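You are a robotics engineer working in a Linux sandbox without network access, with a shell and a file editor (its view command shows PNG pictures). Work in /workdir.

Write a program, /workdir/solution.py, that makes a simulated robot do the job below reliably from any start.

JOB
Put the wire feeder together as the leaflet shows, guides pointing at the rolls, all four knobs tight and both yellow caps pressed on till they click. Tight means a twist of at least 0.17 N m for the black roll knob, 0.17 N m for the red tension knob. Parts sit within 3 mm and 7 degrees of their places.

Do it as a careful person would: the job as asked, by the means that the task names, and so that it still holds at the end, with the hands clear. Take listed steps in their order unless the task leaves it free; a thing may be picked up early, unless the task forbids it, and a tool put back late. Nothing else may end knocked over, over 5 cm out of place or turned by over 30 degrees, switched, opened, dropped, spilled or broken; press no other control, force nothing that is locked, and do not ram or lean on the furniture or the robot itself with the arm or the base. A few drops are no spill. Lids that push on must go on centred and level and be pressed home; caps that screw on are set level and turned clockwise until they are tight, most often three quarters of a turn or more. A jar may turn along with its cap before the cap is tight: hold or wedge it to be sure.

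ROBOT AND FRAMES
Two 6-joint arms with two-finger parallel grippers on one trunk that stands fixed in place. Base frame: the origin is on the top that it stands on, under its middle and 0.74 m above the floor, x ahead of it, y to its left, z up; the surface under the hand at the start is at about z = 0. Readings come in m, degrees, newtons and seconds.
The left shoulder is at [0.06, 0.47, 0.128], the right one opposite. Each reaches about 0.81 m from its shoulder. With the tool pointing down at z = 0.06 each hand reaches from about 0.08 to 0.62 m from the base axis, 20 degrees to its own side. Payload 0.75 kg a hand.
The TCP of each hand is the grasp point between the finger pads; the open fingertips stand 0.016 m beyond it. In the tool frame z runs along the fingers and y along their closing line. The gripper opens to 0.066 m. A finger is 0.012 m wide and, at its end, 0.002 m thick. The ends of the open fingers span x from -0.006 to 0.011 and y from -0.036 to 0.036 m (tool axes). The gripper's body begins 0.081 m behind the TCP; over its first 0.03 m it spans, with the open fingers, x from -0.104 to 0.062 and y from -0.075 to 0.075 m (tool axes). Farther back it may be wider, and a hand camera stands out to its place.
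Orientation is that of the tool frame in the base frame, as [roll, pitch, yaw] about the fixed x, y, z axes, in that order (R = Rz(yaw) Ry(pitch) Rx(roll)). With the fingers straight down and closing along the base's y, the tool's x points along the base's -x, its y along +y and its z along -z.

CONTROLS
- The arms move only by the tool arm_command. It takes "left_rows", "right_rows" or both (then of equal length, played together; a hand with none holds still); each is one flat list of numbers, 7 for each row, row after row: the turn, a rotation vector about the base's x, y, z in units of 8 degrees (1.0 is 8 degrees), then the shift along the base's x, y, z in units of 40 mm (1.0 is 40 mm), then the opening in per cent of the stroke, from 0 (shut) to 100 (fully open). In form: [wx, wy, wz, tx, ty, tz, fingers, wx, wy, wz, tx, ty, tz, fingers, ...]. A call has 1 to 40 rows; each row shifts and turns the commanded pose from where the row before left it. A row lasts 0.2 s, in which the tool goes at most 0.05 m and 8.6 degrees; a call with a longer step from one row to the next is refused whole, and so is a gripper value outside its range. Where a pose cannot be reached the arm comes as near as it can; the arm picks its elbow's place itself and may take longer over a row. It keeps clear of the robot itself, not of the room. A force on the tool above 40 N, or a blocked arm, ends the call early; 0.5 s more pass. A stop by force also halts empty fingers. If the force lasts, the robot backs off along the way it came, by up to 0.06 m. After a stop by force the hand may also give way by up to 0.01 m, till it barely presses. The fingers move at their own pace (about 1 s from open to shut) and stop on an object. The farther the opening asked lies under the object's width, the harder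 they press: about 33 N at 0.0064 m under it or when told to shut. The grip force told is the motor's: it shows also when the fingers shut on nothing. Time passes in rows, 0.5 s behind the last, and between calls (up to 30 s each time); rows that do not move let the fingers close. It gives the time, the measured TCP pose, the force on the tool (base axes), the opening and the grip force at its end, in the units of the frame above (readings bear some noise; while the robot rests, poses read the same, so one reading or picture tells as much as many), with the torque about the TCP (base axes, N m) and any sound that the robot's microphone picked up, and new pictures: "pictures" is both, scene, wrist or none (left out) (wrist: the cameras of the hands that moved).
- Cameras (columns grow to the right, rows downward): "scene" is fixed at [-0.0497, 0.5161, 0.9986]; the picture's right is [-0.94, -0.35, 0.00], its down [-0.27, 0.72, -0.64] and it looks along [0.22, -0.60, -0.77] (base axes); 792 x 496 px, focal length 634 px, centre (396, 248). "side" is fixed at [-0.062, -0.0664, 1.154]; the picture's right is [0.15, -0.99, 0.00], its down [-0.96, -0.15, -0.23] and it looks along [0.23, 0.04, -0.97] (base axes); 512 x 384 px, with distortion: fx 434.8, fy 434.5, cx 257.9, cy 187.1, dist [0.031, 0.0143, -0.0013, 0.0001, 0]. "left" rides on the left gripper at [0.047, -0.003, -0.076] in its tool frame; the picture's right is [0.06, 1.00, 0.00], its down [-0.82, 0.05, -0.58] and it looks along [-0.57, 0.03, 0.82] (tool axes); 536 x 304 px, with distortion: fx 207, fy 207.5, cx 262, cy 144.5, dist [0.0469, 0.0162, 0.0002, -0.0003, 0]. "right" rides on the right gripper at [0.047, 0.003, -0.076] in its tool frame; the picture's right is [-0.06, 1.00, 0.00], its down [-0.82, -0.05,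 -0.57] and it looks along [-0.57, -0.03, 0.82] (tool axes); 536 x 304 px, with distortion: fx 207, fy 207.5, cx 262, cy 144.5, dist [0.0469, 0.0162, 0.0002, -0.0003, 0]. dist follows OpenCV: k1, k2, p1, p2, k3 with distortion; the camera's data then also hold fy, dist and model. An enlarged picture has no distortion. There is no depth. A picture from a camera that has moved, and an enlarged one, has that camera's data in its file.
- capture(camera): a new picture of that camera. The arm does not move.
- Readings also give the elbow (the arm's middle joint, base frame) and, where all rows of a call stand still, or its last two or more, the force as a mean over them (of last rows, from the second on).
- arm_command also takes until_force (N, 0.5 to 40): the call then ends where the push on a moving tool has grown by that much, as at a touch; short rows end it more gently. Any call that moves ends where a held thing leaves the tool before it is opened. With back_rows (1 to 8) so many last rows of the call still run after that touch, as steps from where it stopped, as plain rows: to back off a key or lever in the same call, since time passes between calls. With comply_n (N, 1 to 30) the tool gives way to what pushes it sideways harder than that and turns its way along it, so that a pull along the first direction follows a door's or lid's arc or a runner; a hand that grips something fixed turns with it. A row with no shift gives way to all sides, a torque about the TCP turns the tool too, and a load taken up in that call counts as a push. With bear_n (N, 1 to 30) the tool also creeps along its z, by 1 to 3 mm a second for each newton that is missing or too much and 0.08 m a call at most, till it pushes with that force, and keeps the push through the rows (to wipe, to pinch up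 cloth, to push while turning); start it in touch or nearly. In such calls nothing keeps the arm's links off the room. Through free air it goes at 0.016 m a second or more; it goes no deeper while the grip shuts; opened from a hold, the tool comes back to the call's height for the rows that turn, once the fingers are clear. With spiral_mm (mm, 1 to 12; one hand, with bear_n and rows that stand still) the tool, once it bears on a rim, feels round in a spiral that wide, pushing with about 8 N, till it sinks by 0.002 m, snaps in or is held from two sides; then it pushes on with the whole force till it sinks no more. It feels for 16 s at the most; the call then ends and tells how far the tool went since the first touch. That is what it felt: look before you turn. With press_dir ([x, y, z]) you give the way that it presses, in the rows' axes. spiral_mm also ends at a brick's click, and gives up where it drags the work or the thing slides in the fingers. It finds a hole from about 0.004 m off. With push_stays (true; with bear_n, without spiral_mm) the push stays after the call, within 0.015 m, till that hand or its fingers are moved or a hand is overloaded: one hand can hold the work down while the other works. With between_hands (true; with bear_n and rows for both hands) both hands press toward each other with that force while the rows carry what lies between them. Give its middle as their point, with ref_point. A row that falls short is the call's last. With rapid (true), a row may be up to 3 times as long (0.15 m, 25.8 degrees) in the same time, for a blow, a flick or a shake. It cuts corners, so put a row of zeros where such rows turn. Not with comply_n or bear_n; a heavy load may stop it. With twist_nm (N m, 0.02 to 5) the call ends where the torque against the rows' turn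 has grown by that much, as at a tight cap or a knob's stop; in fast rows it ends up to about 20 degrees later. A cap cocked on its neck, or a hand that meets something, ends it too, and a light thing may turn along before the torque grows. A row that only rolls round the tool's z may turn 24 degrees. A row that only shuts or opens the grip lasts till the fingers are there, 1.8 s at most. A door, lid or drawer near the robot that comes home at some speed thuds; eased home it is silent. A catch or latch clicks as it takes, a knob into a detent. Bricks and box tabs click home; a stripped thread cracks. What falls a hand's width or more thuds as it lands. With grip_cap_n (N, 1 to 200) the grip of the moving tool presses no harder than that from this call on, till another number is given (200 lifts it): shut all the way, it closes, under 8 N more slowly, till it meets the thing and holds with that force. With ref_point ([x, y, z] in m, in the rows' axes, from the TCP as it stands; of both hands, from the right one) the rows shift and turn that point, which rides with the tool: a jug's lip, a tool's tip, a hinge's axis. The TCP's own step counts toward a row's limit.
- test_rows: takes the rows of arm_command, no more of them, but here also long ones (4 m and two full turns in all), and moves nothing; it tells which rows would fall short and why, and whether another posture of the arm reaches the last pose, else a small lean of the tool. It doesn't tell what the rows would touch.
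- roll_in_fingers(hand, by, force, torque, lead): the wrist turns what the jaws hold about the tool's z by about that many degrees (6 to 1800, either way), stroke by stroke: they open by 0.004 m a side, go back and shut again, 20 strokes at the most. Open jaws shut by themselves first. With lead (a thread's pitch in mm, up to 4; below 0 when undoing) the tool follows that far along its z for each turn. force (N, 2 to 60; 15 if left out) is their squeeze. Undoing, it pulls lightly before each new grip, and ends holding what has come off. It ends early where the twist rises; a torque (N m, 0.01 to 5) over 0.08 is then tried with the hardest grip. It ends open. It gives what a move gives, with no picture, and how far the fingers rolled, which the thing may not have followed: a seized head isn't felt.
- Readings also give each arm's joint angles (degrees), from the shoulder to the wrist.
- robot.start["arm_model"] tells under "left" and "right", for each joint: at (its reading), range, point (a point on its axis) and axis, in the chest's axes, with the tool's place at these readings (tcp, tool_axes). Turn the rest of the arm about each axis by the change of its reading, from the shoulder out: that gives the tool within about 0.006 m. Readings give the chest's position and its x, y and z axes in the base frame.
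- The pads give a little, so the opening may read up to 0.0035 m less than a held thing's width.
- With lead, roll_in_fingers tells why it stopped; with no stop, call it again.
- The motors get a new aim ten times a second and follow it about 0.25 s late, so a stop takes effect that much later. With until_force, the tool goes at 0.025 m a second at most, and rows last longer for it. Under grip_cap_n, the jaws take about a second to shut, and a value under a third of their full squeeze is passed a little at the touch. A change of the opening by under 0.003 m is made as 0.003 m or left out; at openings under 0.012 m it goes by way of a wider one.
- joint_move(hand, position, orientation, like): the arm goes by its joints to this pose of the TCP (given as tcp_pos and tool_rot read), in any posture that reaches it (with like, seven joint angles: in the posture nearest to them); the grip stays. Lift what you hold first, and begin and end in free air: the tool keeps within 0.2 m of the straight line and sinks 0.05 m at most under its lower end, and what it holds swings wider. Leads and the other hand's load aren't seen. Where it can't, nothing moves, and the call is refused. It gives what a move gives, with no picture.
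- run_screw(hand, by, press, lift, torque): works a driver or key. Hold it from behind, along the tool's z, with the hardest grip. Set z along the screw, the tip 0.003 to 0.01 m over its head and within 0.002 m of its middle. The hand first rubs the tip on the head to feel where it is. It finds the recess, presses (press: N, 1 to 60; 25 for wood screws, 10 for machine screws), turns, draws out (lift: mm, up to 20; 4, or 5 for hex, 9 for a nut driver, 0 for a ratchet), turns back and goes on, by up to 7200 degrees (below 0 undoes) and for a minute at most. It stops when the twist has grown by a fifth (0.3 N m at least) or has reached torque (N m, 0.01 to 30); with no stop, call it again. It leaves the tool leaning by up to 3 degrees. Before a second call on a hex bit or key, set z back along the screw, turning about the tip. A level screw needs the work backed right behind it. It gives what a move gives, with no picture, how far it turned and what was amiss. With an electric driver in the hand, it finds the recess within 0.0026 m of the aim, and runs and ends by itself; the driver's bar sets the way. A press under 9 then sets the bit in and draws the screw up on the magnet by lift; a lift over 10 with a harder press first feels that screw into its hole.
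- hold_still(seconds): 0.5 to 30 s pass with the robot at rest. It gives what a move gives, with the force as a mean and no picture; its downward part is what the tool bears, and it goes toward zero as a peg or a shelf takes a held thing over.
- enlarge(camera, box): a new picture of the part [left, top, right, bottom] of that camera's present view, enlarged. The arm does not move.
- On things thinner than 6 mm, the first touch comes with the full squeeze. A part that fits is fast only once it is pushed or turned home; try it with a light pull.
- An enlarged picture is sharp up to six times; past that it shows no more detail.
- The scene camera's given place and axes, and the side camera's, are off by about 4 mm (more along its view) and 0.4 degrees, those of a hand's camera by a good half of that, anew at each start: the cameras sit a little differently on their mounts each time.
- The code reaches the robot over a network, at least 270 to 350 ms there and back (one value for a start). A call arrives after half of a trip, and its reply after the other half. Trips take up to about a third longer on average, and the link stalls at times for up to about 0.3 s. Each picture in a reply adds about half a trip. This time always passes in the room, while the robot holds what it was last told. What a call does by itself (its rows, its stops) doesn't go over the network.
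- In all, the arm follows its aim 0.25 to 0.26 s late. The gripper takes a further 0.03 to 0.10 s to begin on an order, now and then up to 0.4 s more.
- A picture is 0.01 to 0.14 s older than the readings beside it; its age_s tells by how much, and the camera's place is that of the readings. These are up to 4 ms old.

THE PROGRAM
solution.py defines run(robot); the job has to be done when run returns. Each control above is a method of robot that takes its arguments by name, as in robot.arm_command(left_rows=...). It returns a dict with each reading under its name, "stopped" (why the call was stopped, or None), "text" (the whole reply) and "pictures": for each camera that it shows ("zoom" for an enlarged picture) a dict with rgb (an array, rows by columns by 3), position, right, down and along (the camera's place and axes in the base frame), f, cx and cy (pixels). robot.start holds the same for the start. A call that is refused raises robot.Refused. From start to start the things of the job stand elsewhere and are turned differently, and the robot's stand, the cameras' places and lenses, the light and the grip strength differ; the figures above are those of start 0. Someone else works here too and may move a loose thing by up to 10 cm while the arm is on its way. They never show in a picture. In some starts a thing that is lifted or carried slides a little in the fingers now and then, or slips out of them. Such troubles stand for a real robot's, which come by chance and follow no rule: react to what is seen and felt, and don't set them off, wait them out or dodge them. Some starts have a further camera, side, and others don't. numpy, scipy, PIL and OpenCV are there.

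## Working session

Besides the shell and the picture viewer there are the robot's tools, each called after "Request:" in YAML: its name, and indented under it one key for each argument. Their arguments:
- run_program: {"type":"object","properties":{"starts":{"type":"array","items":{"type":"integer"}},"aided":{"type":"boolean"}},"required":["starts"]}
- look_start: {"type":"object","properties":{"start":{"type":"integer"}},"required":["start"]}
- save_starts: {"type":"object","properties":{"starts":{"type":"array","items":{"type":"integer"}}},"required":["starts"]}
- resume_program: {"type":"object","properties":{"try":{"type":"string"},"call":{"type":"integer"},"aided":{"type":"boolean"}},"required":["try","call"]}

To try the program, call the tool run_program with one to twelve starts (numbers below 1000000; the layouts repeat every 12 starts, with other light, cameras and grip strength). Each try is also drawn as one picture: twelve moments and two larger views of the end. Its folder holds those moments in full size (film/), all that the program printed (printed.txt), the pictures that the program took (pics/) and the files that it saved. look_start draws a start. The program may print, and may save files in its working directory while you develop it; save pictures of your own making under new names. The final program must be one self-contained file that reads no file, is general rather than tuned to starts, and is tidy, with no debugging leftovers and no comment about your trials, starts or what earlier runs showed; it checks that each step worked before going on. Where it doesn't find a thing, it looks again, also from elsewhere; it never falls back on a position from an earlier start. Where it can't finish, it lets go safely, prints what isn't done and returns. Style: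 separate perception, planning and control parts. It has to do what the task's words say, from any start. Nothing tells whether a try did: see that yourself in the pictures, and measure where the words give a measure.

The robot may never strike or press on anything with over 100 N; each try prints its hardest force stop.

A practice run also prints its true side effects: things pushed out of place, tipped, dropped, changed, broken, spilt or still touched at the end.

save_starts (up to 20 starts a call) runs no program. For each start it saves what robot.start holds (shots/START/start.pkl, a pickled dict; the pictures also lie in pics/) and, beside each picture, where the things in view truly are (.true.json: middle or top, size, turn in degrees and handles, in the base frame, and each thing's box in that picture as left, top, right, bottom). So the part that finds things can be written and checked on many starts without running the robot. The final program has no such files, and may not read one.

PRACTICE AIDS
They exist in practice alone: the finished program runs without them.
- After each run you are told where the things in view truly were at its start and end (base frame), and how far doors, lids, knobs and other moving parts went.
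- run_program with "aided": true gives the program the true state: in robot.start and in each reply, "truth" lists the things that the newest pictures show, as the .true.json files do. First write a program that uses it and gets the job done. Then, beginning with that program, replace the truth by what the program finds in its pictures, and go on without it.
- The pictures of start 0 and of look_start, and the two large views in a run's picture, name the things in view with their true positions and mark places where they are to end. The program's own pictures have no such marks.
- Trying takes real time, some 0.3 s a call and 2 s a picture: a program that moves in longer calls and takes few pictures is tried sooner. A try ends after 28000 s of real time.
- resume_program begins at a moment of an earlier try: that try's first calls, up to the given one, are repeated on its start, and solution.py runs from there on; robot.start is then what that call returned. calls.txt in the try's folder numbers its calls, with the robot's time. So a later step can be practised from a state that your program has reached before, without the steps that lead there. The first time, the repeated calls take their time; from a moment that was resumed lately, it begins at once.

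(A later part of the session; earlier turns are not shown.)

Request:
run_program:
  starts: [0,1,2]
  aided: true

```text
start 0: the program ran to its end; ended at 945 s after 417 calls; force stops 2, the hardest at 42 N; side effects: feeder tension1 is still touched; picture: runs/011_start0/film.png
truly, at the start (base frame, m): blue wire guide middle [0.105, -0.026, 0.015], turned 4.0 degrees; white wire guide middle [0.278, -0.018, 0.015], turned -138.0 degrees; brass wire guide middle [0.373, -0.097, 0.015], turned -128.0 degrees; drive roll middle [0.108, 0.111, 0.007], turned -129.0 degrees; pressure arm middle [0.25, -0.394, 0.012], turned -123.0 degrees; drive roll middle [0.276, 0.113, 0.007], turned 174.0 degrees; pressure arm middle [0.111, -0.181, 0.012], turned -44.0 degrees; black roll knob middle [0.4, -0.007, 0.009], turned -164.0 degrees; red tension knob middle [0.169, -0.375, 0.016], turned -176.0 degrees; yellow pivot cap middle [0.257, -0.491, 0.008], turned -100.0 degrees; black roll knob middle [0.296, 0.062, 0.009], turned -92.0 degrees; red tension knob middle [0.34, -0.372, 0.016], turned -142.0 degrees; yellow pivot cap middle [0.396, -0.406, 0.008], turned -100.0 degrees; brass retaining cap middle [0.31, 0.49, 0.016], turned -90.0 degrees; leaflet middle [0.559, 0.34, 0.133], turned -90.0 degrees; copper nozzle middle [0.22, 0.49, 0.023], turned -90.0 degrees
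truly, at the end (base frame, m): blue wire guide middle [0.27, -0.08, 0.042], turned -90.0 degrees; white wire guide middle [0.268, -0.172, 0.044], turned -89.0 degrees; brass wire guide middle [0.27, -0.262, 0.042], turned 90.0 degrees; drive roll middle [0.25, -0.125, 0.048], turned 0.0 degrees; pressure arm middle [0.299, -0.214, 0.047], turned -91.0 degrees; drive roll middle [0.25, -0.215, 0.048], turned -180.0 degrees; pressure arm middle [0.3, -0.125, 0.047], turned -91.0 degrees; black roll knob middle [0.25, -0.125, 0.064], turned -85.0 degrees; red tension knob middle [0.316, -0.099, 0.076], turned 99.0 degrees; yellow pivot cap middle [0.316, -0.151, 0.061], turned -39.0 degrees; black roll knob middle [0.25, -0.215, 0.064], turned -126.0 degrees; red tension knob middle [0.318, -0.097, 0.147], turned -112.0 degrees; yellow pivot cap middle [0.316, -0.189, 0.061], turned -56.0 degrees; brass retaining cap middle [0.31, 0.49, 0.016], turned -90.0 degrees; leaflet middle [0.585, -0.158, 0.133], turned -93.0 degrees; leaflet middle [0.559, 0.34, 0.133], turned -90.0 degrees
Traceback (most recent call last):
  File "solution.py", line 1655, in run
    try: _run(L)
         ~~~~^^^
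  File "solution.py", line 1592, in run
    fitter.do(step)
    ~~~~~~~~~^^^^^^
  File "solution.py", line 1581, in do
    raise Setback(f'{step} is not fitted')
<run_path>.Setback: red tension knob (inlet side) is not fitted

real time 1154 cpu 35 calls 418

start 1: the program ran to its end; ended at 421 s after 179 calls; force stops 2, the hardest at 44 N; side effects: feeder knob0 is still touched; picture: runs/011_start1/film.png
truly, at the start (base frame, m): blue wire guide middle [0.08, -0.061, 0.015], turned 1.0 degrees; white wire guide middle [0.309, 0.022, 0.015], turned -101.0 degrees; brass wire guide middle [0.347, 0.017, 0.015], turned -88.0 degrees; drive roll middle [0.157, -0.014, 0.007], turned -99.0 degrees; pressure arm middle [0.132, -0.308, 0.012], turned -6.0 degrees; drive roll middle [0.239, 0.11, 0.007], turned 79.0 degrees; pressure arm middle [0.438, -0.312, 0.012], turned 144.0 degrees; black roll knob middle [0.388, -0.065, 0.009], turned 113.0 degrees; red tension knob middle [0.034, -0.335, 0.016], turned -101.0 degrees; yellow pivot cap middle [0.323, -0.344, 0.008], turned 55.0 degrees; black roll knob middle [0.461, -0.014, 0.009], turned 34.0 degrees; red tension knob middle [0.198, -0.469, 0.016], turned -54.0 degrees; yellow pivot cap middle [0.314, -0.46, 0.008], turned 92.0 degrees; brass retaining cap middle [0.31, 0.49, 0.016], turned -90.0 degrees; copper nozzle middle [0.22, 0.49, 0.023], turned -90.0 degrees; leaflet middle [0.559, 0.34, 0.133], turned -90.0 degrees
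truly, at the end (base frame, m): blue wire guide middle [0.27, -0.08, 0.042], turned -90.0 degrees; white wire guide middle [0.279, -0.17, 0.042], turned -91.0 degrees; brass wire guide middle [0.27, -0.262, 0.042], turned 90.0 degrees; drive roll middle [0.25, -0.215, 0.048], turned 179.0 degrees; pressure arm middle [0.132, -0.308, 0.012], turned -6.0 degrees; drive roll middle [0.25, -0.125, 0.048], turned 93.0 degrees; pressure arm middle [0.438, -0.312, 0.012], turned 144.0 degrees; black roll knob middle [0.251, -0.124, 0.13], turned 112.0 degrees; red tension knob middle [0.034, -0.335, 0.016], turned -101.0 degrees; yellow pivot cap middle [0.323, -0.344, 0.008], turned 55.0 degrees; black roll knob middle [0.25, -0.125, 0.07], turned -55.0 degrees; red tension knob middle [0.198, -0.469, 0.016], turned -54.0 degrees; yellow pivot cap middle [0.314, -0.46, 0.008], turned 92.0 degrees; brass retaining cap middle [0.31, 0.49, 0.016], turned -90.0 degrees; copper nozzle middle [0.22, 0.49, 0.023], turned -90.0 degrees; leaflet middle [0.6, -0.187, 0.133], turned -89.0 degrees
Traceback (most recent call last):
  File "solution.py", line 1655, in run
    try: _run(L)
         ~~~~^^^
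  File "solution.py", line 1592, in run
    fitter.do(step)
    ~~~~~~~~~^^^^^^
  File "solution.py", line 1581, in do
    raise Setback(f'{step} is not fitted')
<run_path>.Setback: black roll knob (inlet side) is not fitted

real time 508 cpu 22 calls 180

start 2: the program ran to its end; ended at 880 s after 372 calls; force stops 0; side effects: feeder arm0 is still touched; picture: runs/011_start2/film.png
truly, at the start (base frame, m): blue wire guide middle [0.284, 0.108, 0.015], turned 100.0 degrees; white wire guide middle [0.202, -0.001, 0.015], turned -63.0 degrees; brass wire guide middle [0.42, -0.095, 0.015], turned 76.0 degrees; drive roll middle [0.202, 0.096, 0.007], turned 178.0 degrees; pressure arm middle [0.135, -0.327, 0.012], turned 43.0 degrees; drive roll middle [0.387, 0.076, 0.007], turned -79.0 degrees; pressure arm middle [0.417, -0.344, 0.012], turned 122.0 degrees; black roll knob middle [0.381, 0.004, 0.009], turned -61.0 degrees; red tension knob middle [0.269, -0.353, 0.016], turned 16.0 degrees; yellow pivot cap middle [0.333, -0.423, 0.008], turned 135.0 degrees; black roll knob middle [0.416, 0.18, 0.009], turned -52.0 degrees; red tension knob middle [0.247, -0.423, 0.016], turned -77.0 degrees; yellow pivot cap middle [0.45, -0.428, 0.008], turned 27.0 degrees; brass retaining cap middle [0.31, 0.49, 0.016], turned -90.0 degrees; leaflet middle [0.559, 0.34, 0.133], turned -90.0 degrees; copper nozzle middle [0.22, 0.49, 0.023], turned -90.0 degrees
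truly, at the end (base frame, m): blue wire guide middle [0.27, -0.08, 0.042], turned -90.0 degrees; white wire guide middle [0.27, -0.17, 0.042], turned -90.0 degrees; brass wire guide middle [0.27, -0.262, 0.042], turned 91.0 degrees; drive roll middle [0.25, -0.125, 0.048], turned -177.0 degrees; pressure arm middle [0.302, -0.214, 0.26], turned -95.0 degrees; drive roll middle [0.25, -0.215, 0.048], turned -89.0 degrees; pressure arm middle [0.299, -0.125, 0.047], turned -90.0 degrees; black roll knob middle [0.25, -0.125, 0.064], turned 157.0 degrees; red tension knob middle [0.269, -0.353, 0.016], turned 16.0 degrees; yellow pivot cap middle [0.333, -0.423, 0.008], turned 135.0 degrees; black roll knob middle [0.25, -0.215, 0.064], turned 1.0 degrees; red tension knob middle [0.247, -0.423, 0.016], turned -77.0 degrees; yellow pivot cap middle [0.45, -0.428, 0.008], turned 27.0 degrees; brass retaining cap middle [0.31, 0.49, 0.016], turned -90.0 degrees; leaflet middle [0.559, 0.34, 0.133], turned -90.0 degrees; copper nozzle middle [0.22, 0.49, 0.023], turned -90.0 degrees
Traceback (most recent call last):
  File "solution.py", line 1655, in run
    try: _run(L)
         ~~~~^^^
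  File "solution.py", line 1592, in run
    fitter.do(step)
    ~~~~~~~~~^^^^^^
  File "solution.py", line 1581, in do
    raise Setback(f'{step} is not fitted')
<run_path>.Setback: pressure arm (outlet side) is not fitted

real time 1107 cpu 41 calls 373
```

```bash
cd /workdir; cat runs/011_start0/out.txt | cut -c1-170 | head -330
```

```text
   fit 0.95 136 chi2 3.0 [ 0.1  0.4 -0.1] [2.  3.2 0.6]
   fit 0.66 932 chi2 3.8 [-1.5 -2.1  1.8] [ 3.4 -1.7 -1.9]
   fit 0.92 136 chi2 0.5 [ 0.2  0.3 -0. ] [-0.1  0.  -0.1]
   fit 0.7 732 chi2 2.5 [0.4 0.5 0.4] [ 0.4 -0.  -1. ]
   fit 0.86 136 chi2 0.2 [ 0.1  0.1 -0. ] [-0.  0. -0.]
   fit 0.73 727 chi2 1.2 [-0.1 -0.   0.1] [-0.7 -0.  -0.4]
   fit 0.9 136 chi2 0.1 [ 0.1  0.1 -0. ] [-0.  0. -0.]
   fit 0.68 690 chi2 3.9 [ 0.  -0.  -0.1] [0.3 0.9 1.4]
   fit 0.83 136 chi2 0.2 [ 0.1  0.1 -0. ] [-0.1  0.  -0. ]
   fit 0.72 691 chi2 4.1 [0.3 0.2 0. ] [0.3 0.4 0.4]
   leaflet [ 581.3 -152.4    0. ] -92.54708707698002 1.1313065531521214
   leaflet [547.2 341.9   0. ] -89.73416311244742 0.451504077108156
  search ['drive roll', 'yellow cap']
   no fit 0.0 0
  search ['yellow cap']
   no fit 0.65 33
  search ['yellow cap']
   no fit 0.0 0
  search ['yellow cap']
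   no fit 0.0 0
  search ['yellow cap']
   fit 0.65 321 chi2 6.2 [ 0.5 -0.3 -0.4] [-1.4  0.   0.6]
  search ['yellow cap']
   fit 0.7 96 chi2 0.8 [-0.   0.   0.1] [ 0.6  0.5 -0.3]
  search ['yellow cap']
   no fit 0.0 0
===== blue guide (inlet side) call 24
   fit 0.66 183 chi2 0.7 [ 0.  -0.  -0.1] [-0.2  0.9  0.6]
  grasp [ 98.8 -23.2  28. ] lean 0 q [84.9 22.7 89.6 -1.  67.9 81.6] open 38.0 cost 2.63
   t=62.8 miss [-0.  -0.3 -0.3] [-0.8  0.5  1.6] F [-0.1 -3.8  0.8]
   t=64.9 miss [ 0.8 -0.   0.2] [-0.2  4.2  3. ] F [0.  1.  2.3]
   t=66.4 miss [0.3 0.  0.2] [-0.4 -0.1 -0.8] F [0.1 0.5 2.6]
   width 12.8 33.4
   t=70.0 miss [-2.   0.2  0.1] [  0.1  -4.8 -14. ] F [ 0.1  0.4 -3.2]
   fit 0.73 374 chi2 3.7 [ 0.3 -0.2 -0. ] [-0.2  0.3  0.5]
   held 0.53 182 [ 0.4 -0.5  0.4] [-0.6 -0.3  0.7]
   t=76.2 miss [ 0.1 -0.3 -0.3] [0.5 3.6 3.6] F [ 2.2  5.5 -0.2]
   t=77.7 miss [-0.6  0.5  0.2] [-1.7 -2.4 -7.4] F [-0.1  0.5 -2.5]
   t=79.2 miss [ 1.2 -0.6 -0.1] [ 1.6  2.6 13.6] F [1.6 1.4 1.7]
   t=80.5 miss [-0.7  0.3 -0.1] [-1.2 -2.7 -7.2] F [-0.6 -2.  -1.6]
   t=82.0 miss [ 0.9 -0.5 -0.1] [1.6 2.4 8.2] F [-0.3  1.5  2. ]
   t=83.5 miss [-1.2  0.6 -0.1] [ -1.9  -3.4 -11.7] F [-0.6 -1.8 -2.4]
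   t=85.8 miss [ 1.2 -0.6  0.2] [ 1.8  3.4 11.8] F [0.9 1.2 2.2]
   t=87.6 miss [0.2 0.1 0.1] [-0.7  0.7  0.4] F [-0.7  1.1  1.3]
   t=88.8 off seat [-0.7  0.7 10.3] tilt 0.2
   FEEL 0
   t=88.8 off seat [-0.7  0.7 10.3] tilt 0.2
   >> None | stopped in row 2 (right hand): it sank and bears again, or is held from two sides; the commanded pose is now the measured one
   t=95.7 off seat [-0.5 -0.3 -0.9] tilt 0.5
   fit 0.7 383 chi2 1.1 [0.1 0.  0. ] [-0.2  0.1  0.3]
   held 0.57 182 [-0.6 -0.8 -0.2] [-0.4  0.3 -0.2]
   t=95.7 off seat [-0.1 -0.4 -0.6] tilt 1.1
   t=99.9 miss [-1.3  0.7  0. ] [ -0.9  -1.7 -10.5] F [-0.4 -0.8 -3.8]
   fit 0.68 772 chi2 1.9 [0.1 0.2 0.1] [-0.1  0.2  0.1]
   seated 0.64 182 [ 1.  -0.1 -0.3] [-0.   0.2 -0.7]
===== white guide (middle) call 48
   fit 0.65 99 chi2 4.8 [-0.   0.1  0. ] [0.3 0.9 0.6]
  grasp [275.8 -13.1  28. ] lean 0 q [64.6 33.7 71.1 -1.  75.4 22.6] open 24.0 cost 4.03
   t=110.2 miss [-0.1  0.2  0.2] [ 0.2 -0.  -1.3] F [0.8 0.9 1.4]
   t=112.1 miss [-0.1  0.2  0.2] [0.5 0.4 0. ] F [0.3 0.7 2.3]
   width 12.8 33.0
   t=115.7 miss [-1.9  1.   0.1] [ -3.4  -4.1 -18.8] F [ 0.8  0.3 -3. ]
   no fit 0.51 174
   held 0.66 182 [ 0.3 -0.1  0.1] [-0.3 -0.  -0.5]
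   t=121.4 miss [ 0.9 -0.2  0.2] [0.5 0.5 4.2] F [0.4 1.7 1.5]
   t=123.3 miss [ 0.1 -0.1  0.2] [-1.1 -0.3  1.1] F [0.4 1.1 0.9]
   t=124.7 off seat [-1.  -0.5 10.7] tilt 0.1
   FEEL 0
   t=124.7 off seat [-1.  -0.5 10.7] tilt 0.1
   t=142.9 off seat [0.5 1.2 0.3] tilt 1.3
   fit 0.56 158 chi2 3.8 [ 0.1 -0.1 -0.1] [-0.2  0.7  0.5]
   held 0.7 182 [-1.1 -2.1 -0.1] [-1.1  0.5  0.7]
   t=142.9 off seat [-0.3  1.4 -0.6] tilt 1.5
   t=148.0 miss [-0.3  0.7  0.2] [ -5.1   5.4 -10. ] F [ 0.2  1.2 -2.2]
   fit 0.65 356 chi2 1.2 [ 0.1 -0.1  0. ] [ 0.2 -0.1  0.3]
   seated 0.82 166 [-0.3  1.  -0.5] [-0.6 -0.1 -0.3]
===== brass guide (outlet side) call 65
   fit 0.78 47 chi2 0.7 [ 0. -0. -0.] [0.1 0.3 0.3]
  grasp [372.3 -88.8  28. ] lean 0 q [50.4 31.1 75.6 -1.1 73.6 -0.5] open 24.0 cost 2.38
   t=155.9 miss [-0.2 -0.5 -0.2] [ 0.2  1.5 -1.3] F [-0.3 -0.3  2.4]
   t=157.9 miss [ 0.3  0.1 -0.2] [ 0.3 -0.1  1.2] F [1.  1.1 1.8]
   width 13.1 33.3
   t=161.4 miss [-1.7  1.4  0.1] [ -3.5  -3.6 -19.9] F [-0.2  1.3 -4.7]
   fit 0.76 178 chi2 3.3 [-0.   0.1  0.1] [0.1 0.8 0.4]
   held 0.61 183 [-0.5 -0.5 -0.1] [-0.7  0.2  0.9]
   t=169.7 miss [ 0.   0.1 -0.6] [ 0.2 -1.4 -0.4] F [0.7 0.6 0. ]
   t=171.4 miss [ 0.1 -0.1 -0.4] [ 1.6 -0.4  0.2] F [0.1 1.5 1.4]
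   t=172.7 miss [0.3 0.2 0.6] [ 0.2  0.1 -0.2] F [ 0.6 -0.1  0.8]
   t=174.1 off seat [-0.5  0.5  9.5] tilt 0.3
   FEEL 0
   t=174.1 off seat [-0.5  0.5  9.5] tilt 0.3
   >> None | stopped in row 2 (right hand): it sank and bears again, or is held from two sides; the commanded pose is now the measured one
   t=181.3 off seat [-0.1 -1.8 -1.2] tilt 0.7
   fit 0.71 133 chi2 3.7 [ 0.1  0.2 -0.1] [-0.1  0.5  0.3]
   held 0.55 183 [-1.4 -1.2 -0.7] [-1.3  0.6  1.1]
   t=181.3 off seat [ 0.4 -2.5 -2.2] tilt 1.8
   t=185.8 miss [-0.5  0.7  0.1] [-1.9 -0.8 -6.1] F [ 0.   0.1 -3.4]
   fit 0.77 150 chi2 0.1 [-0.   0.1 -0. ] [-0.2 -0.   0.1]
   seated 0.58 169 [-1.8 -0.9  0.5] [-0.4 -0.2 -1.5]
===== drive roll (inlet side) call 83
   no fit 0.82 10
  grasp [104.8 110.5  18.1] lean 12 q [ 82.9  45.3  53.    6.8  72.6 139.9] open 64.0 cost 0.1
   t=195.7 miss [ 0.6 -0.2 -0.4] [2.4 1.5 4.1] F [-0.3  0.5  2.5]
   t=197.9 miss [ 0.2  0.1 -0.3] [ 1.1 -1.   2.4] F [0.  1.6 2.1]
   t=199.2 miss [-0.1  0.2 -0.2] [ 0.5 -1.4 -0.9] F [  0.  -11.4   5.7]
   width 38.4 32.9
   t=203.1 miss [-2.7  0.6  0.8] [ -7.8  -4.4 -24.9] F [ 0.3  0.2 -3.8]
   fit 0.59 151 chi2 1.2 [-0.   0.1 -0. ] [0.5 0.2 0.3]
   held 0.65 188 [ 0.1  0.8 -1.7] [0.3 0.1 0.2]
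   t=211.0 miss [-0.2 -0.1  0.5] [ 0.2 -2.2 -1.7] F [ 2.2  6.5 -2.6]
   t=212.7 miss [ 0.7 -0.6  0.2] [0.8 0.2 6.9] F [0.7 2.8 0.3]
   t=214.2 miss [ 0.8 -0.4 -0.3] [-0.3 -0.   1.8] F [-0.3  0.  -0.1]
   t=215.5 miss [-0.6  0.5  0. ] [-2.  -2.3 -2.9] F [-2.2 -5.  -1.2]
   t=216.8 off seat [-1.7 -1.9 13.9] tilt 0.7
   FEEL 0
   t=216.8 off seat [-1.7 -1.9 13.9] tilt 0.7
   t=235.5 off seat [ 0.5  0.6 -1.7] tilt 0.5
   fit 0.63 145 chi2 1.8 [ 0.1 -0.1 -0.1] [-0.1  0.4  0.3]
   held 0.74 182 [0.6 0.5 0.2] [ 0.4 -0.2 -1.2]
   t=235.5 off seat [ 0.3  0.  -0.3] tilt 0.4
   t=240.5 miss [-2.2  0.9 -0.4] [ -2.5  -7.1 -15.1] F [ 0.1  1.1 -2.6]
   fit 0.65 242 chi2 0.5 [ 0.  -0.1  0. ] [0.2 0.  0.1]
   seated 0.81 177 [ 1.9  2.  -0.1] [0.1 0.4 1.7]
===== drive roll (outlet side) call 103
   no fit 0.0 0
  grasp [271.2 116.7  19.2] lean 12 q [ 69.1  53.9  36.5   2.1  78.2 -14.8] open 64.0 cost 0.66
   t=249.0 miss [-0.1  0.5  0.2] [ 0.2 -0.4 -4.4] F [0.2 1.5 1. ]
   t=250.9 miss [-0.4  0.1  0.1] [-0.4 -0.4 -0.1] F [-3.7 -8.4  1.6]
   width 38.4 32.8
   t=254.5 miss [-2.5  1.   0.2] [ -2.6  -2.8 -26.6] F [ 0.7  3.3 -3.9]
   fit 0.65 272 chi2 2.3 [ 0.  -0.1 -0.1] [0.1 0.7 0.2]
   held 0.66 201 [-0.2  0.4 -0.3] [-0.2 -0.  -0.6]
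   t=260.8 miss [ 1.2 -0.8 -0.1] [ 0.  -2.5  7.6] F [0.7 0.  0.3]
   t=262.3 miss [-0.8  0.8  0.2] [-3.  -3.6 -7.3] F [-1.3 -1.3 -2.9]
   t=263.8 miss [ 0.3 -0.7 -0.3] [2.  2.9 5.7] F [0.4 0.7 1.5]
   t=265.3 miss [-0.8  0.8  0.4] [-3.8 -2.3 -9. ] F [ 0.  -0.1 -4.7]
   t=266.8 miss [ 1.1 -0.9 -0.1] [ 3.   3.  11.2] F [ 0.  -0.3  0.9]
   t=268.1 miss [-1.1  0.8 -0.1] [ -2.4  -3.6 -10.7] F [ 0.7  0.4 -3.5]
   t=270.4 miss [ 0.9 -1.  -0.1] [3.5 3.2 9.2] F [0.3 0.3 0.8]
   t=272.1 miss [ 0.3 -0.2 -0. ] [0.5 1.1 0.7] F [-0.2  1.1  1. ]
   t=273.4 off seat [ 1.1  1.  16.2] tilt 0.5
   FEEL 0
   t=273.4 off seat [ 1.1  1.  16.2] tilt 0.5
   t=292.1 off seat [-0.1  1.4 -1. ] tilt 0.2
   fit 0.69 175 chi2 5.6 [ 0.2  0.  -0.1] [-0.3  0.5  0.7]
   held 0.67 200 [ 0.4 -2.2  0.2] [-0.1  0.  -0.4]
   t=292.1 off seat [-0.4  0.8 -0.7] tilt 2.4
   t=297.7 miss [-1.   1.   0.6] [-5.8 -2.6 -8.9] F [ 0.1  0.2 -2.9]
   fit 0.67 284 chi2 1.2 [ 0.1 -0.1 -0. ] [ 0.2  0.1 -0.4]
   seated 0.67 179 [ 0.8  3.1 -0.2] [-0.8 -0.2  0.2]
===== black roll knob (inlet side) call 126
   no fit 0.0 0
  grasp [396.3  -0.8  19.5] lean 0 q [ 54.2  53.4  36.5  -1.1  90.3 -35. ] open 49.0 cost 0.11
   t=306.9 miss [ 0.1 -0.2  0. ] [1.1 1.  2.2] F [0.3 1.3 1.5]
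   t=309.0 miss [ 0.2 -0.2 -0. ] [0.3 0.4 0.9] F [1.9 1.6 1.8]
   width 23.0 33.9
   t=312.5 miss [-1.9  1.4  0. ] [ -1.9  -2.3 -22. ] F [ 0.4  1.  -3.6]
   fit 0.54 165 chi2 0.6 [-0.1 -0.   0. ] [-0.2  0.4 -0.1]
   held 0.61 138 [ 0.2  0.5 -0. ] [-0.3 -0.1  0.1]
   t=318.0 miss [ 0.9 -0.8 -0.1] [-1.4 -1.   9. ] F [-0.6  0.8  2.8]
   t=320.1 miss [ 0.3 -0.   0. ] [ 0.2 -0.2  0.2] F [1.2 0.5 1.4]
   t=321.4 off seat [-0.1 -0.8 11.4] tilt 0.2
   FEEL 0
   t=321.4 off seat [-0.1 -0.8 11.4] tilt 0.2
   t=339.3 off seat [-0.4  0.4  4.6] tilt 1.9
   fit 0.65 109 chi2 1.9 [0.1 0.1 0.1] [0.3 0.3 0.2]
   held 0.52 121 [-0.4  2.5  0.1] [-0.6  0.1 -0.5]
   t=339.3 off seat [-0.2  0.6  5.1] tilt 0.6
   t=345.4 miss [-0.8  0.1  0.2] [-0.1 -5.1 -2.5] F [-1.  -2.7  0.6]
   t=346.7 miss [-0.1 -0.2  0.3] [ 1.2 -0.2  0.8] F [-2.1 -3.9 -0.2]
   t=353.2 stroke 162 0.04 0.023
   t=360.5 miss [ 0.1 -0.1  0.2] [0.3 0.2 0. ] F [ 2.3  5.3 -1. ]
   t=366.6 stroke 161 0.03 0.0227
   t=373.8 miss [-0.1  0.1  0.2] [ 0.3 -1.1 -0.3] F [ 0.8  1.7 -2.7]
   t=379.7 stroke 162 0.01 0.0227
   t=387.0 miss [0.1 0.  0.1] [0.1 0.5 0.7] F [ 2.6  3.5 -0.1]
   t=393.2 stroke 162 0.03 0.0227
   t=400.1 miss [-0.3  0.2  0.3] [-1.  -2.7 -1.6] F [ 0.1  0.5 -2.2]
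   t=401.4 miss [ 0.1 -0.   0.1] [0.6 0.1 1.7] F [-1.6 -1.6 -3.2]
   t=407.5 stroke 162 0.0 0.023
   t=413.9 miss [ 0.1 -0.1  0.1] [ 0.7 -0.1 -0.2] F [ 2.5  4.6 -0.4]
   t=420.0 stroke 162 -0.01 0.0227
   t=426.4 miss [-0.2  0.2  0. ] [ 0.1 -1.3 -1.7] F [ 1.5  1.9 -1.8]
   >> None | stopped in row 15 (right hand): the torque grew by the amount asked; the commanded pose is now the measured one
   t=432.3 stroke 114 -0.3 0.023
   t=437.4 miss [-0.1  0.   0.5] [-0.7  0.8 -2.2] F [ 1.5  4.8 -1. ]
   tight [0.34, 0.34]
   t=444.8 miss [-0.6  0.2 -0.7] [-0.9 -1.8 -4.4] F [ 0.5  0.3 -2.7]
   fit 0.75 161 chi2 0.8 [-0.1  0.1  0.2] [ 0.1 -0.2  0. ]
   seated 0.57 168 [ 0.9 -0.9 -0. ] [-0.4 -0.3 -0.8]
===== black roll knob (outlet side) call 186
   no fit 0.0 7
  grasp [289.6  67.6  19.5] lean 0 q [ 66.7  53.4  36.5  -1.1  90.3 -67.5] open 49.0 cost 0.12
   t=452.5 miss [ 0.4 -0.1  0.1] [ 0.7 -0.5  3.8] F [-1.1 -3.5  0.3]
   t=454.9 miss [-0.2  0.1  0.2] [-0.1 -1.6 -2.3] F [-4.5 -9.8  1.5]
   width 23.7 33.4
   t=458.5 miss [-1.1  0.4  0.1] [ -1.7   0.4 -17.4] F [ 4.6  9.1 -0.3]
   fit 0.65 236 chi2 1.8 [0.  0.1 0.1] [0.6 0.3 0.1]
   held 0.55 152 [0.1 0.  0. ] [-0.1 -0.1  0.3]
   t=464.4 miss [ 1.2 -0.6  0.1] [0.4 0.9 5.8] F [0.9 0.7 1.4]
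   t=466.3 miss [-0.1 -0.2  0. ] [ 0.2 -0.2 -0.7] F [1.  1.  1.4]
   t=467.6 off seat [ 0.4 -0.3 11.7] tilt 0.2
   FEEL 0
   t=467.6 off seat [ 0.4 -0.3 11.7] tilt 0.2
   >> None | stopped in row 2 (right hand): it sank and bears again, or is held from two sides; the commanded pose is now the measured one
   t=476.2 off seat [-0.9  0.7  4.5] tilt 0.7
   fit 0.68 153 chi2 1.8 [ 0.1 -0.1 -0.1] [-0.   0.3  0.3]
   held 0.45 150 [ 0.9  0.2 -0. ] [ 0.3 -0.1 -0.6]
   t=476.2 off seat [-0.5  0.3  5.2] tilt 0.6
   t=481.3 miss [-0.5  0.4  0.1] [-0.3  0.8 -3.6] F [ 2.2  3.5 -1.9]
   t=482.6 miss [ 0.2 -0.   0. ] [-0.1 -0.4  0.6] F [ 2.6  4.3 -0.1]
   t=488.5 stroke 160 0.02 0.0237
   t=495.2 miss [ 0.2 -0.1  0.3] [ 0.1 -1.3  0.5] F [ 1.1  0.6 -1. ]
   t=501.1 stroke 162 0.01 0.023
   t=508.5 miss [-0.   0.1  0.2] [0.2 0.1 0. ] F [ 3.2  2.  -1. ]
   t=514.4 stroke 162 -0.03 0.0227
   t=521.4 miss [-0.1 -0.2  0.1] [ 0.1 -0.8 -0.8] F [ 1.7  2.4 -0.8]
   t=527.3 stroke 161 0.02 0.0227
   t=533.8 miss [0.1 0.  0.1] [ 0.  -0.2 -0.2] F [ 1.   1.4 -1.6]
   t=539.7 stroke 161 0.03 0.0227
   t=546.3 miss [-0.1  0.2  0.1] [ 0.6 -0.1 -0.7] F [ 2.7  2.9 -0.1]
   t=552.4 stroke 162 -0.01 0.0227
   t=559.4 miss [ 0.  -0.1  0.1] [-0.2 -0.4 -0.7] F [ 1.5  2.5 -1.6]
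   >> None | stopped in row 15 (right hand): the torque grew by the amount asked; the commanded pose is now the measured one
   t=565.6 stroke 152 -0.13 0.0227
   t=571.1 miss [-0.5  0.2  0.5] [-0.8  0.7 -2.2] F [ 3.   4.3 -1.1]
   tight [0.27, 0.33, 0.33]
   t=579.7 miss [-0.8  0.6 -2.1] [-2.6 -2.2 -4.8] F [ 0.4  0.6 -3.1]
   fit 0.69 221 chi2 0.9 [-0.  -0.1  0. ] [-0.2 -0.3 -0.2]
   seated 0.45 169 [ 0.6 -0.1  0. ] [-0.3  0.   0. ]
===== pressure arm (inlet side) call 246
   fit 0.78 55 chi2 1.2 [ 0.1 -0.2 -0.1] [-0.3  0.6  0.2]
  grasp [  97.5 -146.    18.5] lean 0 q [ 83.    3.2 120.1  -1.2  56.9 -52.4] open 48.0 cost 0.1
   t=586.9 miss [ 0.1 -0.   0.4] [ 0.9  0.7 -2.1] F [ 1.1 -0.3  0.9]
   t=588.8 miss [-0.2  0.1 -0.2] [-0.4 -0.4  0.3] F [0.5 0.7 2. ]
   width 23.7 32.9
   t=592.4 miss [-1.8  0.4  0. ] [ -1.3  -4.8 -11.6] F [ 0.  -0.1 -4.8]
   no fit 0.9 32
   held 0.44 201 [ 0.2 -3.6 -0.4] [-0.6 -0.2  4.4]
   t=597.6 miss [ 0.4 -0.  -0.2] [-0.9 -0.1  2.8] F [-1.9 -2.6 -1.3]
   t=599.5 miss [ 0.2 -0.1 -0.1] [0.9 1.2 3. ] F [0.6 0.8 0.9]
   t=600.8 miss [-0.2 -0.1 -0.1] [-0.3 -0.7 -1.3] F [0.7 0.9 0. ]
   t=602.1 off seat [-0.1 -0.9 33.2] tilt 0.2
   FEEL 0
   t=602.1 off seat [-0.1 -0.9 33.2] tilt 0.2
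   >> None | stopped in row 2 (right hand): it sank and bears again, or is held from two sides; the commanded pose is now the measured one
   t=610.9 off seat [-0.   1.1 -1.1] tilt 0.6
   fit 0.71 54 chi2 0.8 [-0.   0.1  0.1] [0.4 0.2 0.2]
   held 0.42 199 [0.6 3.1 0.1] [ 0.7 -0.3 -1.8]
   t=610.9 off seat [0.6 0.5 0.8] tilt 3.7
   t=615.0 miss [-1.2  0.6 -0.1] [ -0.5  -1.5 -11. ] F [ 1.1  0.6 -2.9]
   fit 0.74 88 chi2 1.2 [-0.1 -0.1 -0.1] [ 0.  -0.   0.7]
   seated 0.54 206 [ 0.   0.2 -1. ] [ 0.   0.5 -1.1]
===== pressure arm (outlet side) call 264
   fit 0.69 215 chi2 1.1 [ 0.1  0.  -0.1] [-0.2  0.5  0.9]
  grasp [ 248.6 -421.5   18.5] lean 0 q [ 14.5 -21.  145.3  -1.2  55.8 -41.4] open 48.0 cost 0.11
   t=623.7 miss [ 0.5 -0.  -0.2] [0.8 0.4 1.3] F [ 0.9 -0.4  1.9]
   t=625.8 miss [-0.  -0.  -0.2] [ 0.1 -0.5 -0. ] F [ 1.3 -0.4  1.8]
   width 23.7 33.2
   t=629.3 miss [-0.3  1.7  0.3] [-5.8 -1.6 -7.8] F [ 0.8 -0.7 -4.7]
   fit 0.85 77 chi2 0.4 [ 0.  -0.1 -0. ] [ 0.1 -0.3  0.1]
   held 0.73 208 [ 0.3 -0.8 -0.4] [-0.6  0.2  0.8]
   t=634.2 miss [ 0.6 -0.3  0.4] [1.3 2.4 2.9] F [-0.9  0.3  0.1]
   t=635.7 miss [-1.1  1.4 -0. ] [ -2.7  -2.  -12.4] F [-0.3  0.7 -4. ]
   t=637.2 miss [ 0.5 -0.9 -0.1] [2.7 2.1 6.4] F [ 2.5  2.7 -0.9]
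   t=638.6 miss [-0.7  0.6 -0.1] [-2.9 -2.  -6.5] F [ 0.2  0.8 -4.5]
   t=640.1 miss [ 1.1 -1.3 -0. ] [ 2.2  2.4 12.5] F [ 0.1  0.9 -0.1]
   t=641.5 miss [-0.6  0.8  0. ] [-2.4 -3.8 -7.6] F [-1.5 -2.  -3.3]
   t=644.0 miss [ 0.8 -0.6  0.1] [2.5 2.3 7. ] F [-0.2  0.   1.8]
   t=645.5 miss [-0.  -0.  -0.4] [ 0.7  0.6 -0.6] F [-0.7  0.   0.3]
   t=646.8 off seat [ 0.3  0.3 34. ] tilt 0.3
   FEEL 0
   t=646.8 off seat [ 0.3  0.3 34. ] tilt 0.3
   t=667.1 off seat [-0.3  1.3 -2.4] tilt 1.4
   fit 0.65 160 chi2 1.2 [-0.  -0.1 -0.1] [ 0.2  0.2 -0. ]
   held 0.61 208 [ 0.1 -1.1  0.2] [ 0.  -0.1 -2.1]
   t=667.1 off seat [ 0.   1.2 -0.4] tilt 0.5
   t=672.1 miss [-0.   0.5  0.8] [-4.3  7.  -8.3] F [-1.3  0.6 -3.1]
   fit 0.65 207 chi2 1.4 [-0.  -0.1 -0.1] [0.1 0.1 0.5]
   seated 0.62 264 [-0.3  0.6 -1. ] [-0.9 -0.1 -0.8]
===== yellow cap (inlet side) call 287
   no fit 0.0 0
  grasp [ 258.6 -487.2   19.5] lean 0 q [ -5.3 -20.2 144.4  -1.2  55.9 -34.4] open 40.0 cost 0.11
   t=681.9 miss [ 0.2 -0.6 -0.2] [ 0.1 -0.9  2.3] F [-0.6 -0.8  1.4]
   t=684.0 miss [0.1 0.2 0.2] [ 0.   0.7 -0.5] F [ 0.5 -0.3  2.6]
   width 15.0 32.9
   t=687.6 miss [0.2 0.8 0.1] [-4.1 -0.4 -5.7] F [ 0.1  0.4 -3.1]
   fit 0.68 101 chi2 9.2 [ 0.2  0.2 -0.2] [-1.1  0.3 -1.5]
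   held 0.68 96 [ 0.3  0.7 -0. ] [-0.2 -0.1  1.3]
   t=693.3 miss [ 0.1 -0.5 -0.1] [2.9 1.5 5.2] F [-0.1  0.6  3. ]
   t=694.8 miss [-1.3  1.3 -0.2] [ -2.4  -2.  -14.8] F [ 0.3  0.4 -3.1]
   t=696.4 miss [ 0.7 -0.1  0.4] [1.9 3.5 6.4] F [ 3.8  4.1 -0.1]
   t=698.0 miss [-0.6  0.2 -0. ] [-1.9 -3.4 -6.9] F [ 0.1  0.1 -2.8]
   t=699.5 miss [ 1.2 -0.9 -0.1] [ 2.3  2.9 14.1] F [0.5 0.7 1.6]
   t=700.8 miss [-0.5  0.3 -0. ] [-1.3 -2.  -7. ] F [-2.2 -1.4 -1.9]
   t=703.3 miss [ 0.4 -0.4 -0.1] [2.  3.2 7. ] F [-0.2  0.3  1.9]
   t=704.8 miss [0.3 0.1 0.4] [-1.1 -0.  -0.9] F [ 1.8 -0.2  1.3]
   t=706.0 off seat [-0.5  0.1 10.1] tilt 0.4
   FEEL 0
   t=706.0 off seat [-0.5  0.1 10.1] tilt 0.4
   >> snap | stopped in row 2 (right hand): it sank and bears again, or is held from two sides; the commanded pose is now the measured one
   t=708.6 off seat [-0.4  0.8 -0.7] tilt 0.6
   fit 0.6 86 chi2 1.8 [ 0.  -0.2  0. ] [0.4 0.2 0.4]
   held 0.69 96 [-0.1  0.2  0. ] [ 0.2  0.1 -0.1]
   t=708.6 off seat [-0.2  0.4 -0.5] tilt 0.4
   t=712.6 miss [-0.9  0.8  0.2] [ -1.4  -1.3 -11.5] F [ 1.2  1.1 -3.2]
   fit 0.67 137 chi2 2.1 [-0.   0.1 -0.2] [-0.  -0.6 -0.4]
   seated 0.71 112 [ 0.6 -0.4  0. ] [ 0.1 -0.3  1.2]
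===== yellow cap (outlet side) call 310
   no fit 0.0 0
  grasp [ 397.5 -402.1   19.5] lean 0 q [ 11.3   6.2 115.9  -1.1  58.1  12.1] open 40.0 cost 0.22
   t=721.8 miss [ 0.1 -0.2 -0.2] [ 0.9 -2.1 -0.3] F [0.4 0.5 1.8]
   t=723.9 miss [ 0.1  0.2 -0.3] [-0.4 -1.3  0.8] F [ 0.5 -0.1  1.3]
   width 14.7 33.2
   t=727.4 miss [-0.4  1.6  0.1] [ -5.2  -0.9 -10.1] F [ 0.9 -0.5 -3.6]
   fit 0.75 113 chi2 1.0 [-0.1 -0.   0.1] [0.1 0.4 0.1]
   held 0.66 91 [-0.1  1.1  0. ] [-0.2 -0.1  1.2]
   t=733.1 miss [ 0.6 -0.2  0.1] [2.6 2.  4.7] F [ 0.1 -0.6  3. ]
   t=734.6 miss [-1.3  1.   0.2] [ -2.5  -3.6 -12.9] F [ 1.  -0.2 -2.7]
   t=736.1 miss [ 0.6 -0.8  0.1] [2.2 3.  9.4] F [2.  2.3 0.6]
   t=737.6 miss [-0.8  0.8 -0.1] [ -4.1  -2.5 -10.3] F [ 0.1  0.7 -3.2]
   t=739.2 miss [ 1.3 -1.  -0.1] [ 3.5  2.1 13.8] F [0.5 1.  1.5]
   t=740.4 miss [-0.8  0.6 -0. ] [-2.1 -2.4 -6.5] F [-1.6 -2.1 -1.3]
   t=742.9 miss [ 0.8 -0.6 -0. ] [1.9 2.6 6. ] F [0.3 0.6 0.8]
   t=744.4 miss [ 0.2 -0.3 -0.1] [0.1 0.  0.1] F [-0.7 -1.2  2.5]
   t=745.6 off seat [ 0.2  0.4 10. ] tilt 0.2
   FEEL 0
   t=745.6 off seat [ 0.2  0.4 10. ] tilt 0.2
   >> snap | stopped in row 2 (right hand): it sank and bears again, or is held from two sides; the commanded pose is now the measured one
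   t=748.4 off seat [ 0.8  0.5 -1. ] tilt 0.7
```

View /workdir/runs/011_start0/film.png

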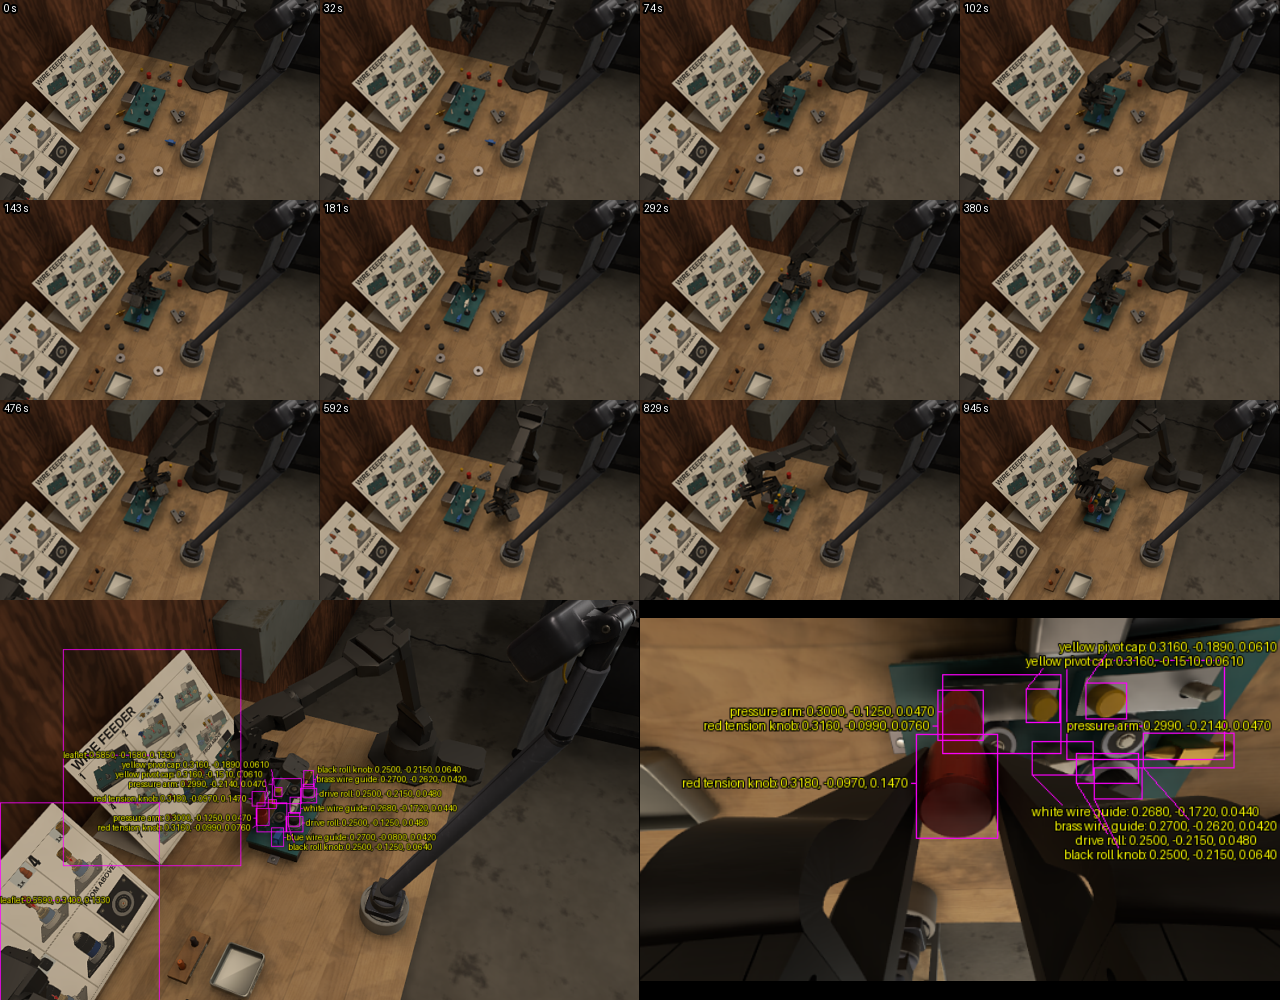

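```bash
cd /workdir; grep -n -A60 '===== red' runs/011_start0/out.txt | cut -c1-190 | grep -v 'fit 0' | head -60; echo; grep -A70 '===== black' runs/011_start1/out.txt | cut -c1-190 | grep -v 'fit 0' | head -40; grep -n 'seated\|=====' runs/011_start1/out.txt
```

```text
337:===== red tension knob (inlet side) call 333
339-  grasp [ 169.  -371.4   26. ] lean 0 q [ 42.3 -33.5 152.   -1.1  61.7  -1.9] open 49.0 cost 0.1
340-   t=761.6 miss [ 0.5 -0.5  0. ] [1.7 0.1 1. ] F [0.1 0.2 2.9]
341-   t=763.7 miss [0.2 0.  0. ] [ 1.3  1.2 -0.1] F [ 1.6 -0.7  2.9]
342-   width 23.7 33.2
343-   t=767.2 miss [-0.8  0.9  0.2] [-3.6 -3.3 -3.8] F [ 0.   1.8 -3.2]
345-   held 0.63 169 [-0.2  0.5  0. ] [-0.   0.1  1.3]
346-   t=772.5 miss [ 0.2 -0.2 -0.1] [2.1 2.7 4.2] F [1.2 0.4 1.6]
347-   t=774.1 miss [-1.4  0.9 -0. ] [ -1.5  -2.2 -16.4] F [-0.5 -0.3 -1.7]
348-   t=775.4 miss [ 0.1 -0.2 -0.1] [1.4 1.9 3.6] F [ 3.3  5.9 -0.9]
349-   t=776.9 miss [-0.3  0.1 -0.1] [-1.6 -2.7 -4.4] F [ 0.9  0.3 -3.3]
350-   t=778.7 miss [ 1.4 -1.  -0. ] [ 1.8  2.9 17.1] F [0.5 1.1 1.7]
351-   t=780.1 miss [-0.2  0.1 -0. ] [-1.5 -1.5 -4.8] F [-4.1 -4.7 -1.1]
352-   t=782.6 miss [ 0.4 -0.3  0.3] [0.7 2.  4.3] F [0.8 0.7 1.4]
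353-   t=783.9 miss [0.2 0.1 0.3] [-0.9  0.1 -0.7] F [1.  1.2 1.7]
354-   t=785.1 off seat [-0.4  0.6 15.2] tilt 0.3
355-   FEEL 0
356-   t=785.1 off seat [-0.4  0.6 15.2] tilt 0.3
357-   t=803.2 off seat [0.7 1.2 6.5] tilt 2.1
359-   held 0.64 159 [ 1.1  2.1 -0.2] [ 0.8 -0.3 -0.8]
360-   t=803.2 off seat [0.2 0.3 7.1] tilt 0.6
361-   t=810.0 miss [-1.7 -0.4 -1.6] [ 32.  -25.8  -0. ] F [14.9 -9.9 10.6]
362-   >> None | stopped in row 4 (right hand): the arm was blocked (hand on something outside); the commanded pose is now the measured one
363-red tension knob (inlet side): a move was stopped: stopped in row 4 (right hand): the arm was blocked (hand on something outside); the commanded pose is now the measured one; trying agai
364-  SETBACK at call 356
365-   t=813.4 miss [-1.2  1.1  0.2] [ -0.8  -0.1 -11.2] F [ 0.2  0.6 -2.4]
367-  search ['red tension knob']
369-  search ['red tension knob']
371-  search ['red tension knob']
373-  search ['red tension knob']
375-  search ['red tension knob']
377-  search ['red tension knob']
379-  search ['red tension knob']
381-  search ['red tension knob']
383-  search ['red tension knob']
385-  search ['red tension knob']
387-  search ['red tension knob']
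389-  search ['red tension knob']
392-  grasp [ 336.1 -367.5   26. ] lean 0 q [  20.2   -2.7  125.6   -1.2   57.1 -143.9] open 49.0 cost 0.14
393-   t=862.6 miss [ 0.2 -1.  -0. ] [1.8 2.2 5.8] F [0.8 0.4 2.7]
394-   t=864.9 miss [ 0.1  0.1 -0.3] [ 0.2  0.  -0.1] F [0.3 0.7 2.3]
395-   width 23.7 33.3
396-   t=868.6 miss [-0.5  1.5  0.1] [-6.2 -2.2 -8.5] F [ 0.7  0.8 -3.5]

===== black roll knob (inlet side) call 109
  grasp [462.1 -15.8  19.6] lean 12 q [49.7 49.5 44.4 -3.2 74.2 20.4] open 49.0 cost 0.26
   t=288.3 miss [ 0.2 -0.6 -0.2] [2.  1.1 4.9] F [-0.6  0.3  2. ]
   t=290.6 miss [ 0.3 -0.  -0.1] [-0.7  0.3  0.3] F [0.1 0.5 1.9]
   width 23.8 33.2
   t=294.6 miss [-1.3  1.  -0.3] [ -0.3  -1.7 -18.4] F [-1.5 -1.4 -3. ]
   held 0.54 134 [ 0.3 -0.2 -0.2] [-0.4 -0.2  0.9]
   t=300.0 miss [ 1.1 -0.6 -0. ] [-1.2  0.1  8.8] F [-0.4  0.   2.5]
   t=302.1 miss [-0.   0.   0.3] [-0.9  1.7  0.5] F [-0.3  0.4  2.2]
   t=303.4 miss [-0.1  0.1  0.2] [-1.1  0.5 -1.2] F [0.2 1.4 1.6]
   t=304.7 off seat [-0.6  0.1 11.1] tilt 0.2
   FEEL 0
   t=304.7 off seat [-0.6  0.1 11.1] tilt 0.2
   t=322.8 off seat [1.  0.8 4.6] tilt 1.7
   held 0.4 133 [ 0.4  2.7 -0.5] [ 0.4  0.  -1.2]
   t=322.8 off seat [-0.1  0.4  5.8] tilt 1.1
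   >> None | stopped in row 5 (right hand): the arm was blocked (hand on something outside); the commanded pose is now the measured one
black roll knob (inlet side): a move was stopped: stopped in row 5 (right hand): the arm was blocked (hand on something outside); the commanded pose is now the measured one; trying again
  SETBACK at call 126
   t=331.5 miss [-1.   0.9  0.1] [-0.1  0.7 -9. ] F [ 0.4  0.9 -3. ]
  search ['black roll knob']
  search ['black roll knob']
  search ['black roll knob']
  search ['black roll knob']
  search ['black roll knob']
  search ['black roll knob']
  search ['black roll knob']
  search ['black roll knob']
  search ['black roll knob']
  search ['black roll knob']
  search ['black roll knob']
  search ['black roll knob']
  grasp [386.1 -66.7  19.5] lean 0 q [  50.9   36.6   67.1    0.9   75.5 -129.1] open 41.0 cost 0.62
   t=383.3 miss [ 0.7 -0.7  0.1] [3.6 2.1 3.5] F [0.5 0.9 1.2]
   t=384.7 miss [-1.4  1.  -0. ] [ -3.8  -2.7 -17.5] F [-0.2 -0.6 -2.4]
   t=386.0 miss [ 0.5 -0.3  0. ] [0.6 3.9 6.9] F [4.2 5.3 0.2]
   t=387.5 miss [-0.6  0.5  0.1] [-3.2 -2.2 -9.1] F [ 0.4  1.  -3.1]
   t=388.9 miss [ 1.3 -1.   0.1] [ 2.3  3.8 14.6] F [1.7 2.  1.7]
   t=390.3 miss [-0.6  0.5 -0.1] [-1.8 -2.3 -7.1] F [-1.7 -3.6 -2.6]
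   t=392.9 miss [ 1.  -0.8 -0. ] [ 3.1  3.1 12.3] F [0.3 1.9 1.2]
19:===== blue guide (inlet side) call 16
46:   seated 0.58 182 [-0.5 -0.2  0. ] [ 0.1  0.1 -0.9]
47:===== white guide (middle) call 39
68:   seated 0.77 163 [-0.5 -0.1  0.5] [-0.2 -0.2  0.5]
69:===== brass guide (outlet side) call 57
89:   seated 0.65 179 [ 1.8  0.5 -0.5] [ 0.1  0.8 -2.4]
90:===== drive roll (inlet side) call 74
111:   seated 0.64 185 [-1.5  3.3  0.5] [-0.5 -0.5  0.4]
112:===== drive roll (outlet side) call 92
132:   seated 0.71 195 [ 1.2  3.2 -0.5] [-0.7  0.1  0.4]
133:===== black roll knob (inlet side) call 109
```

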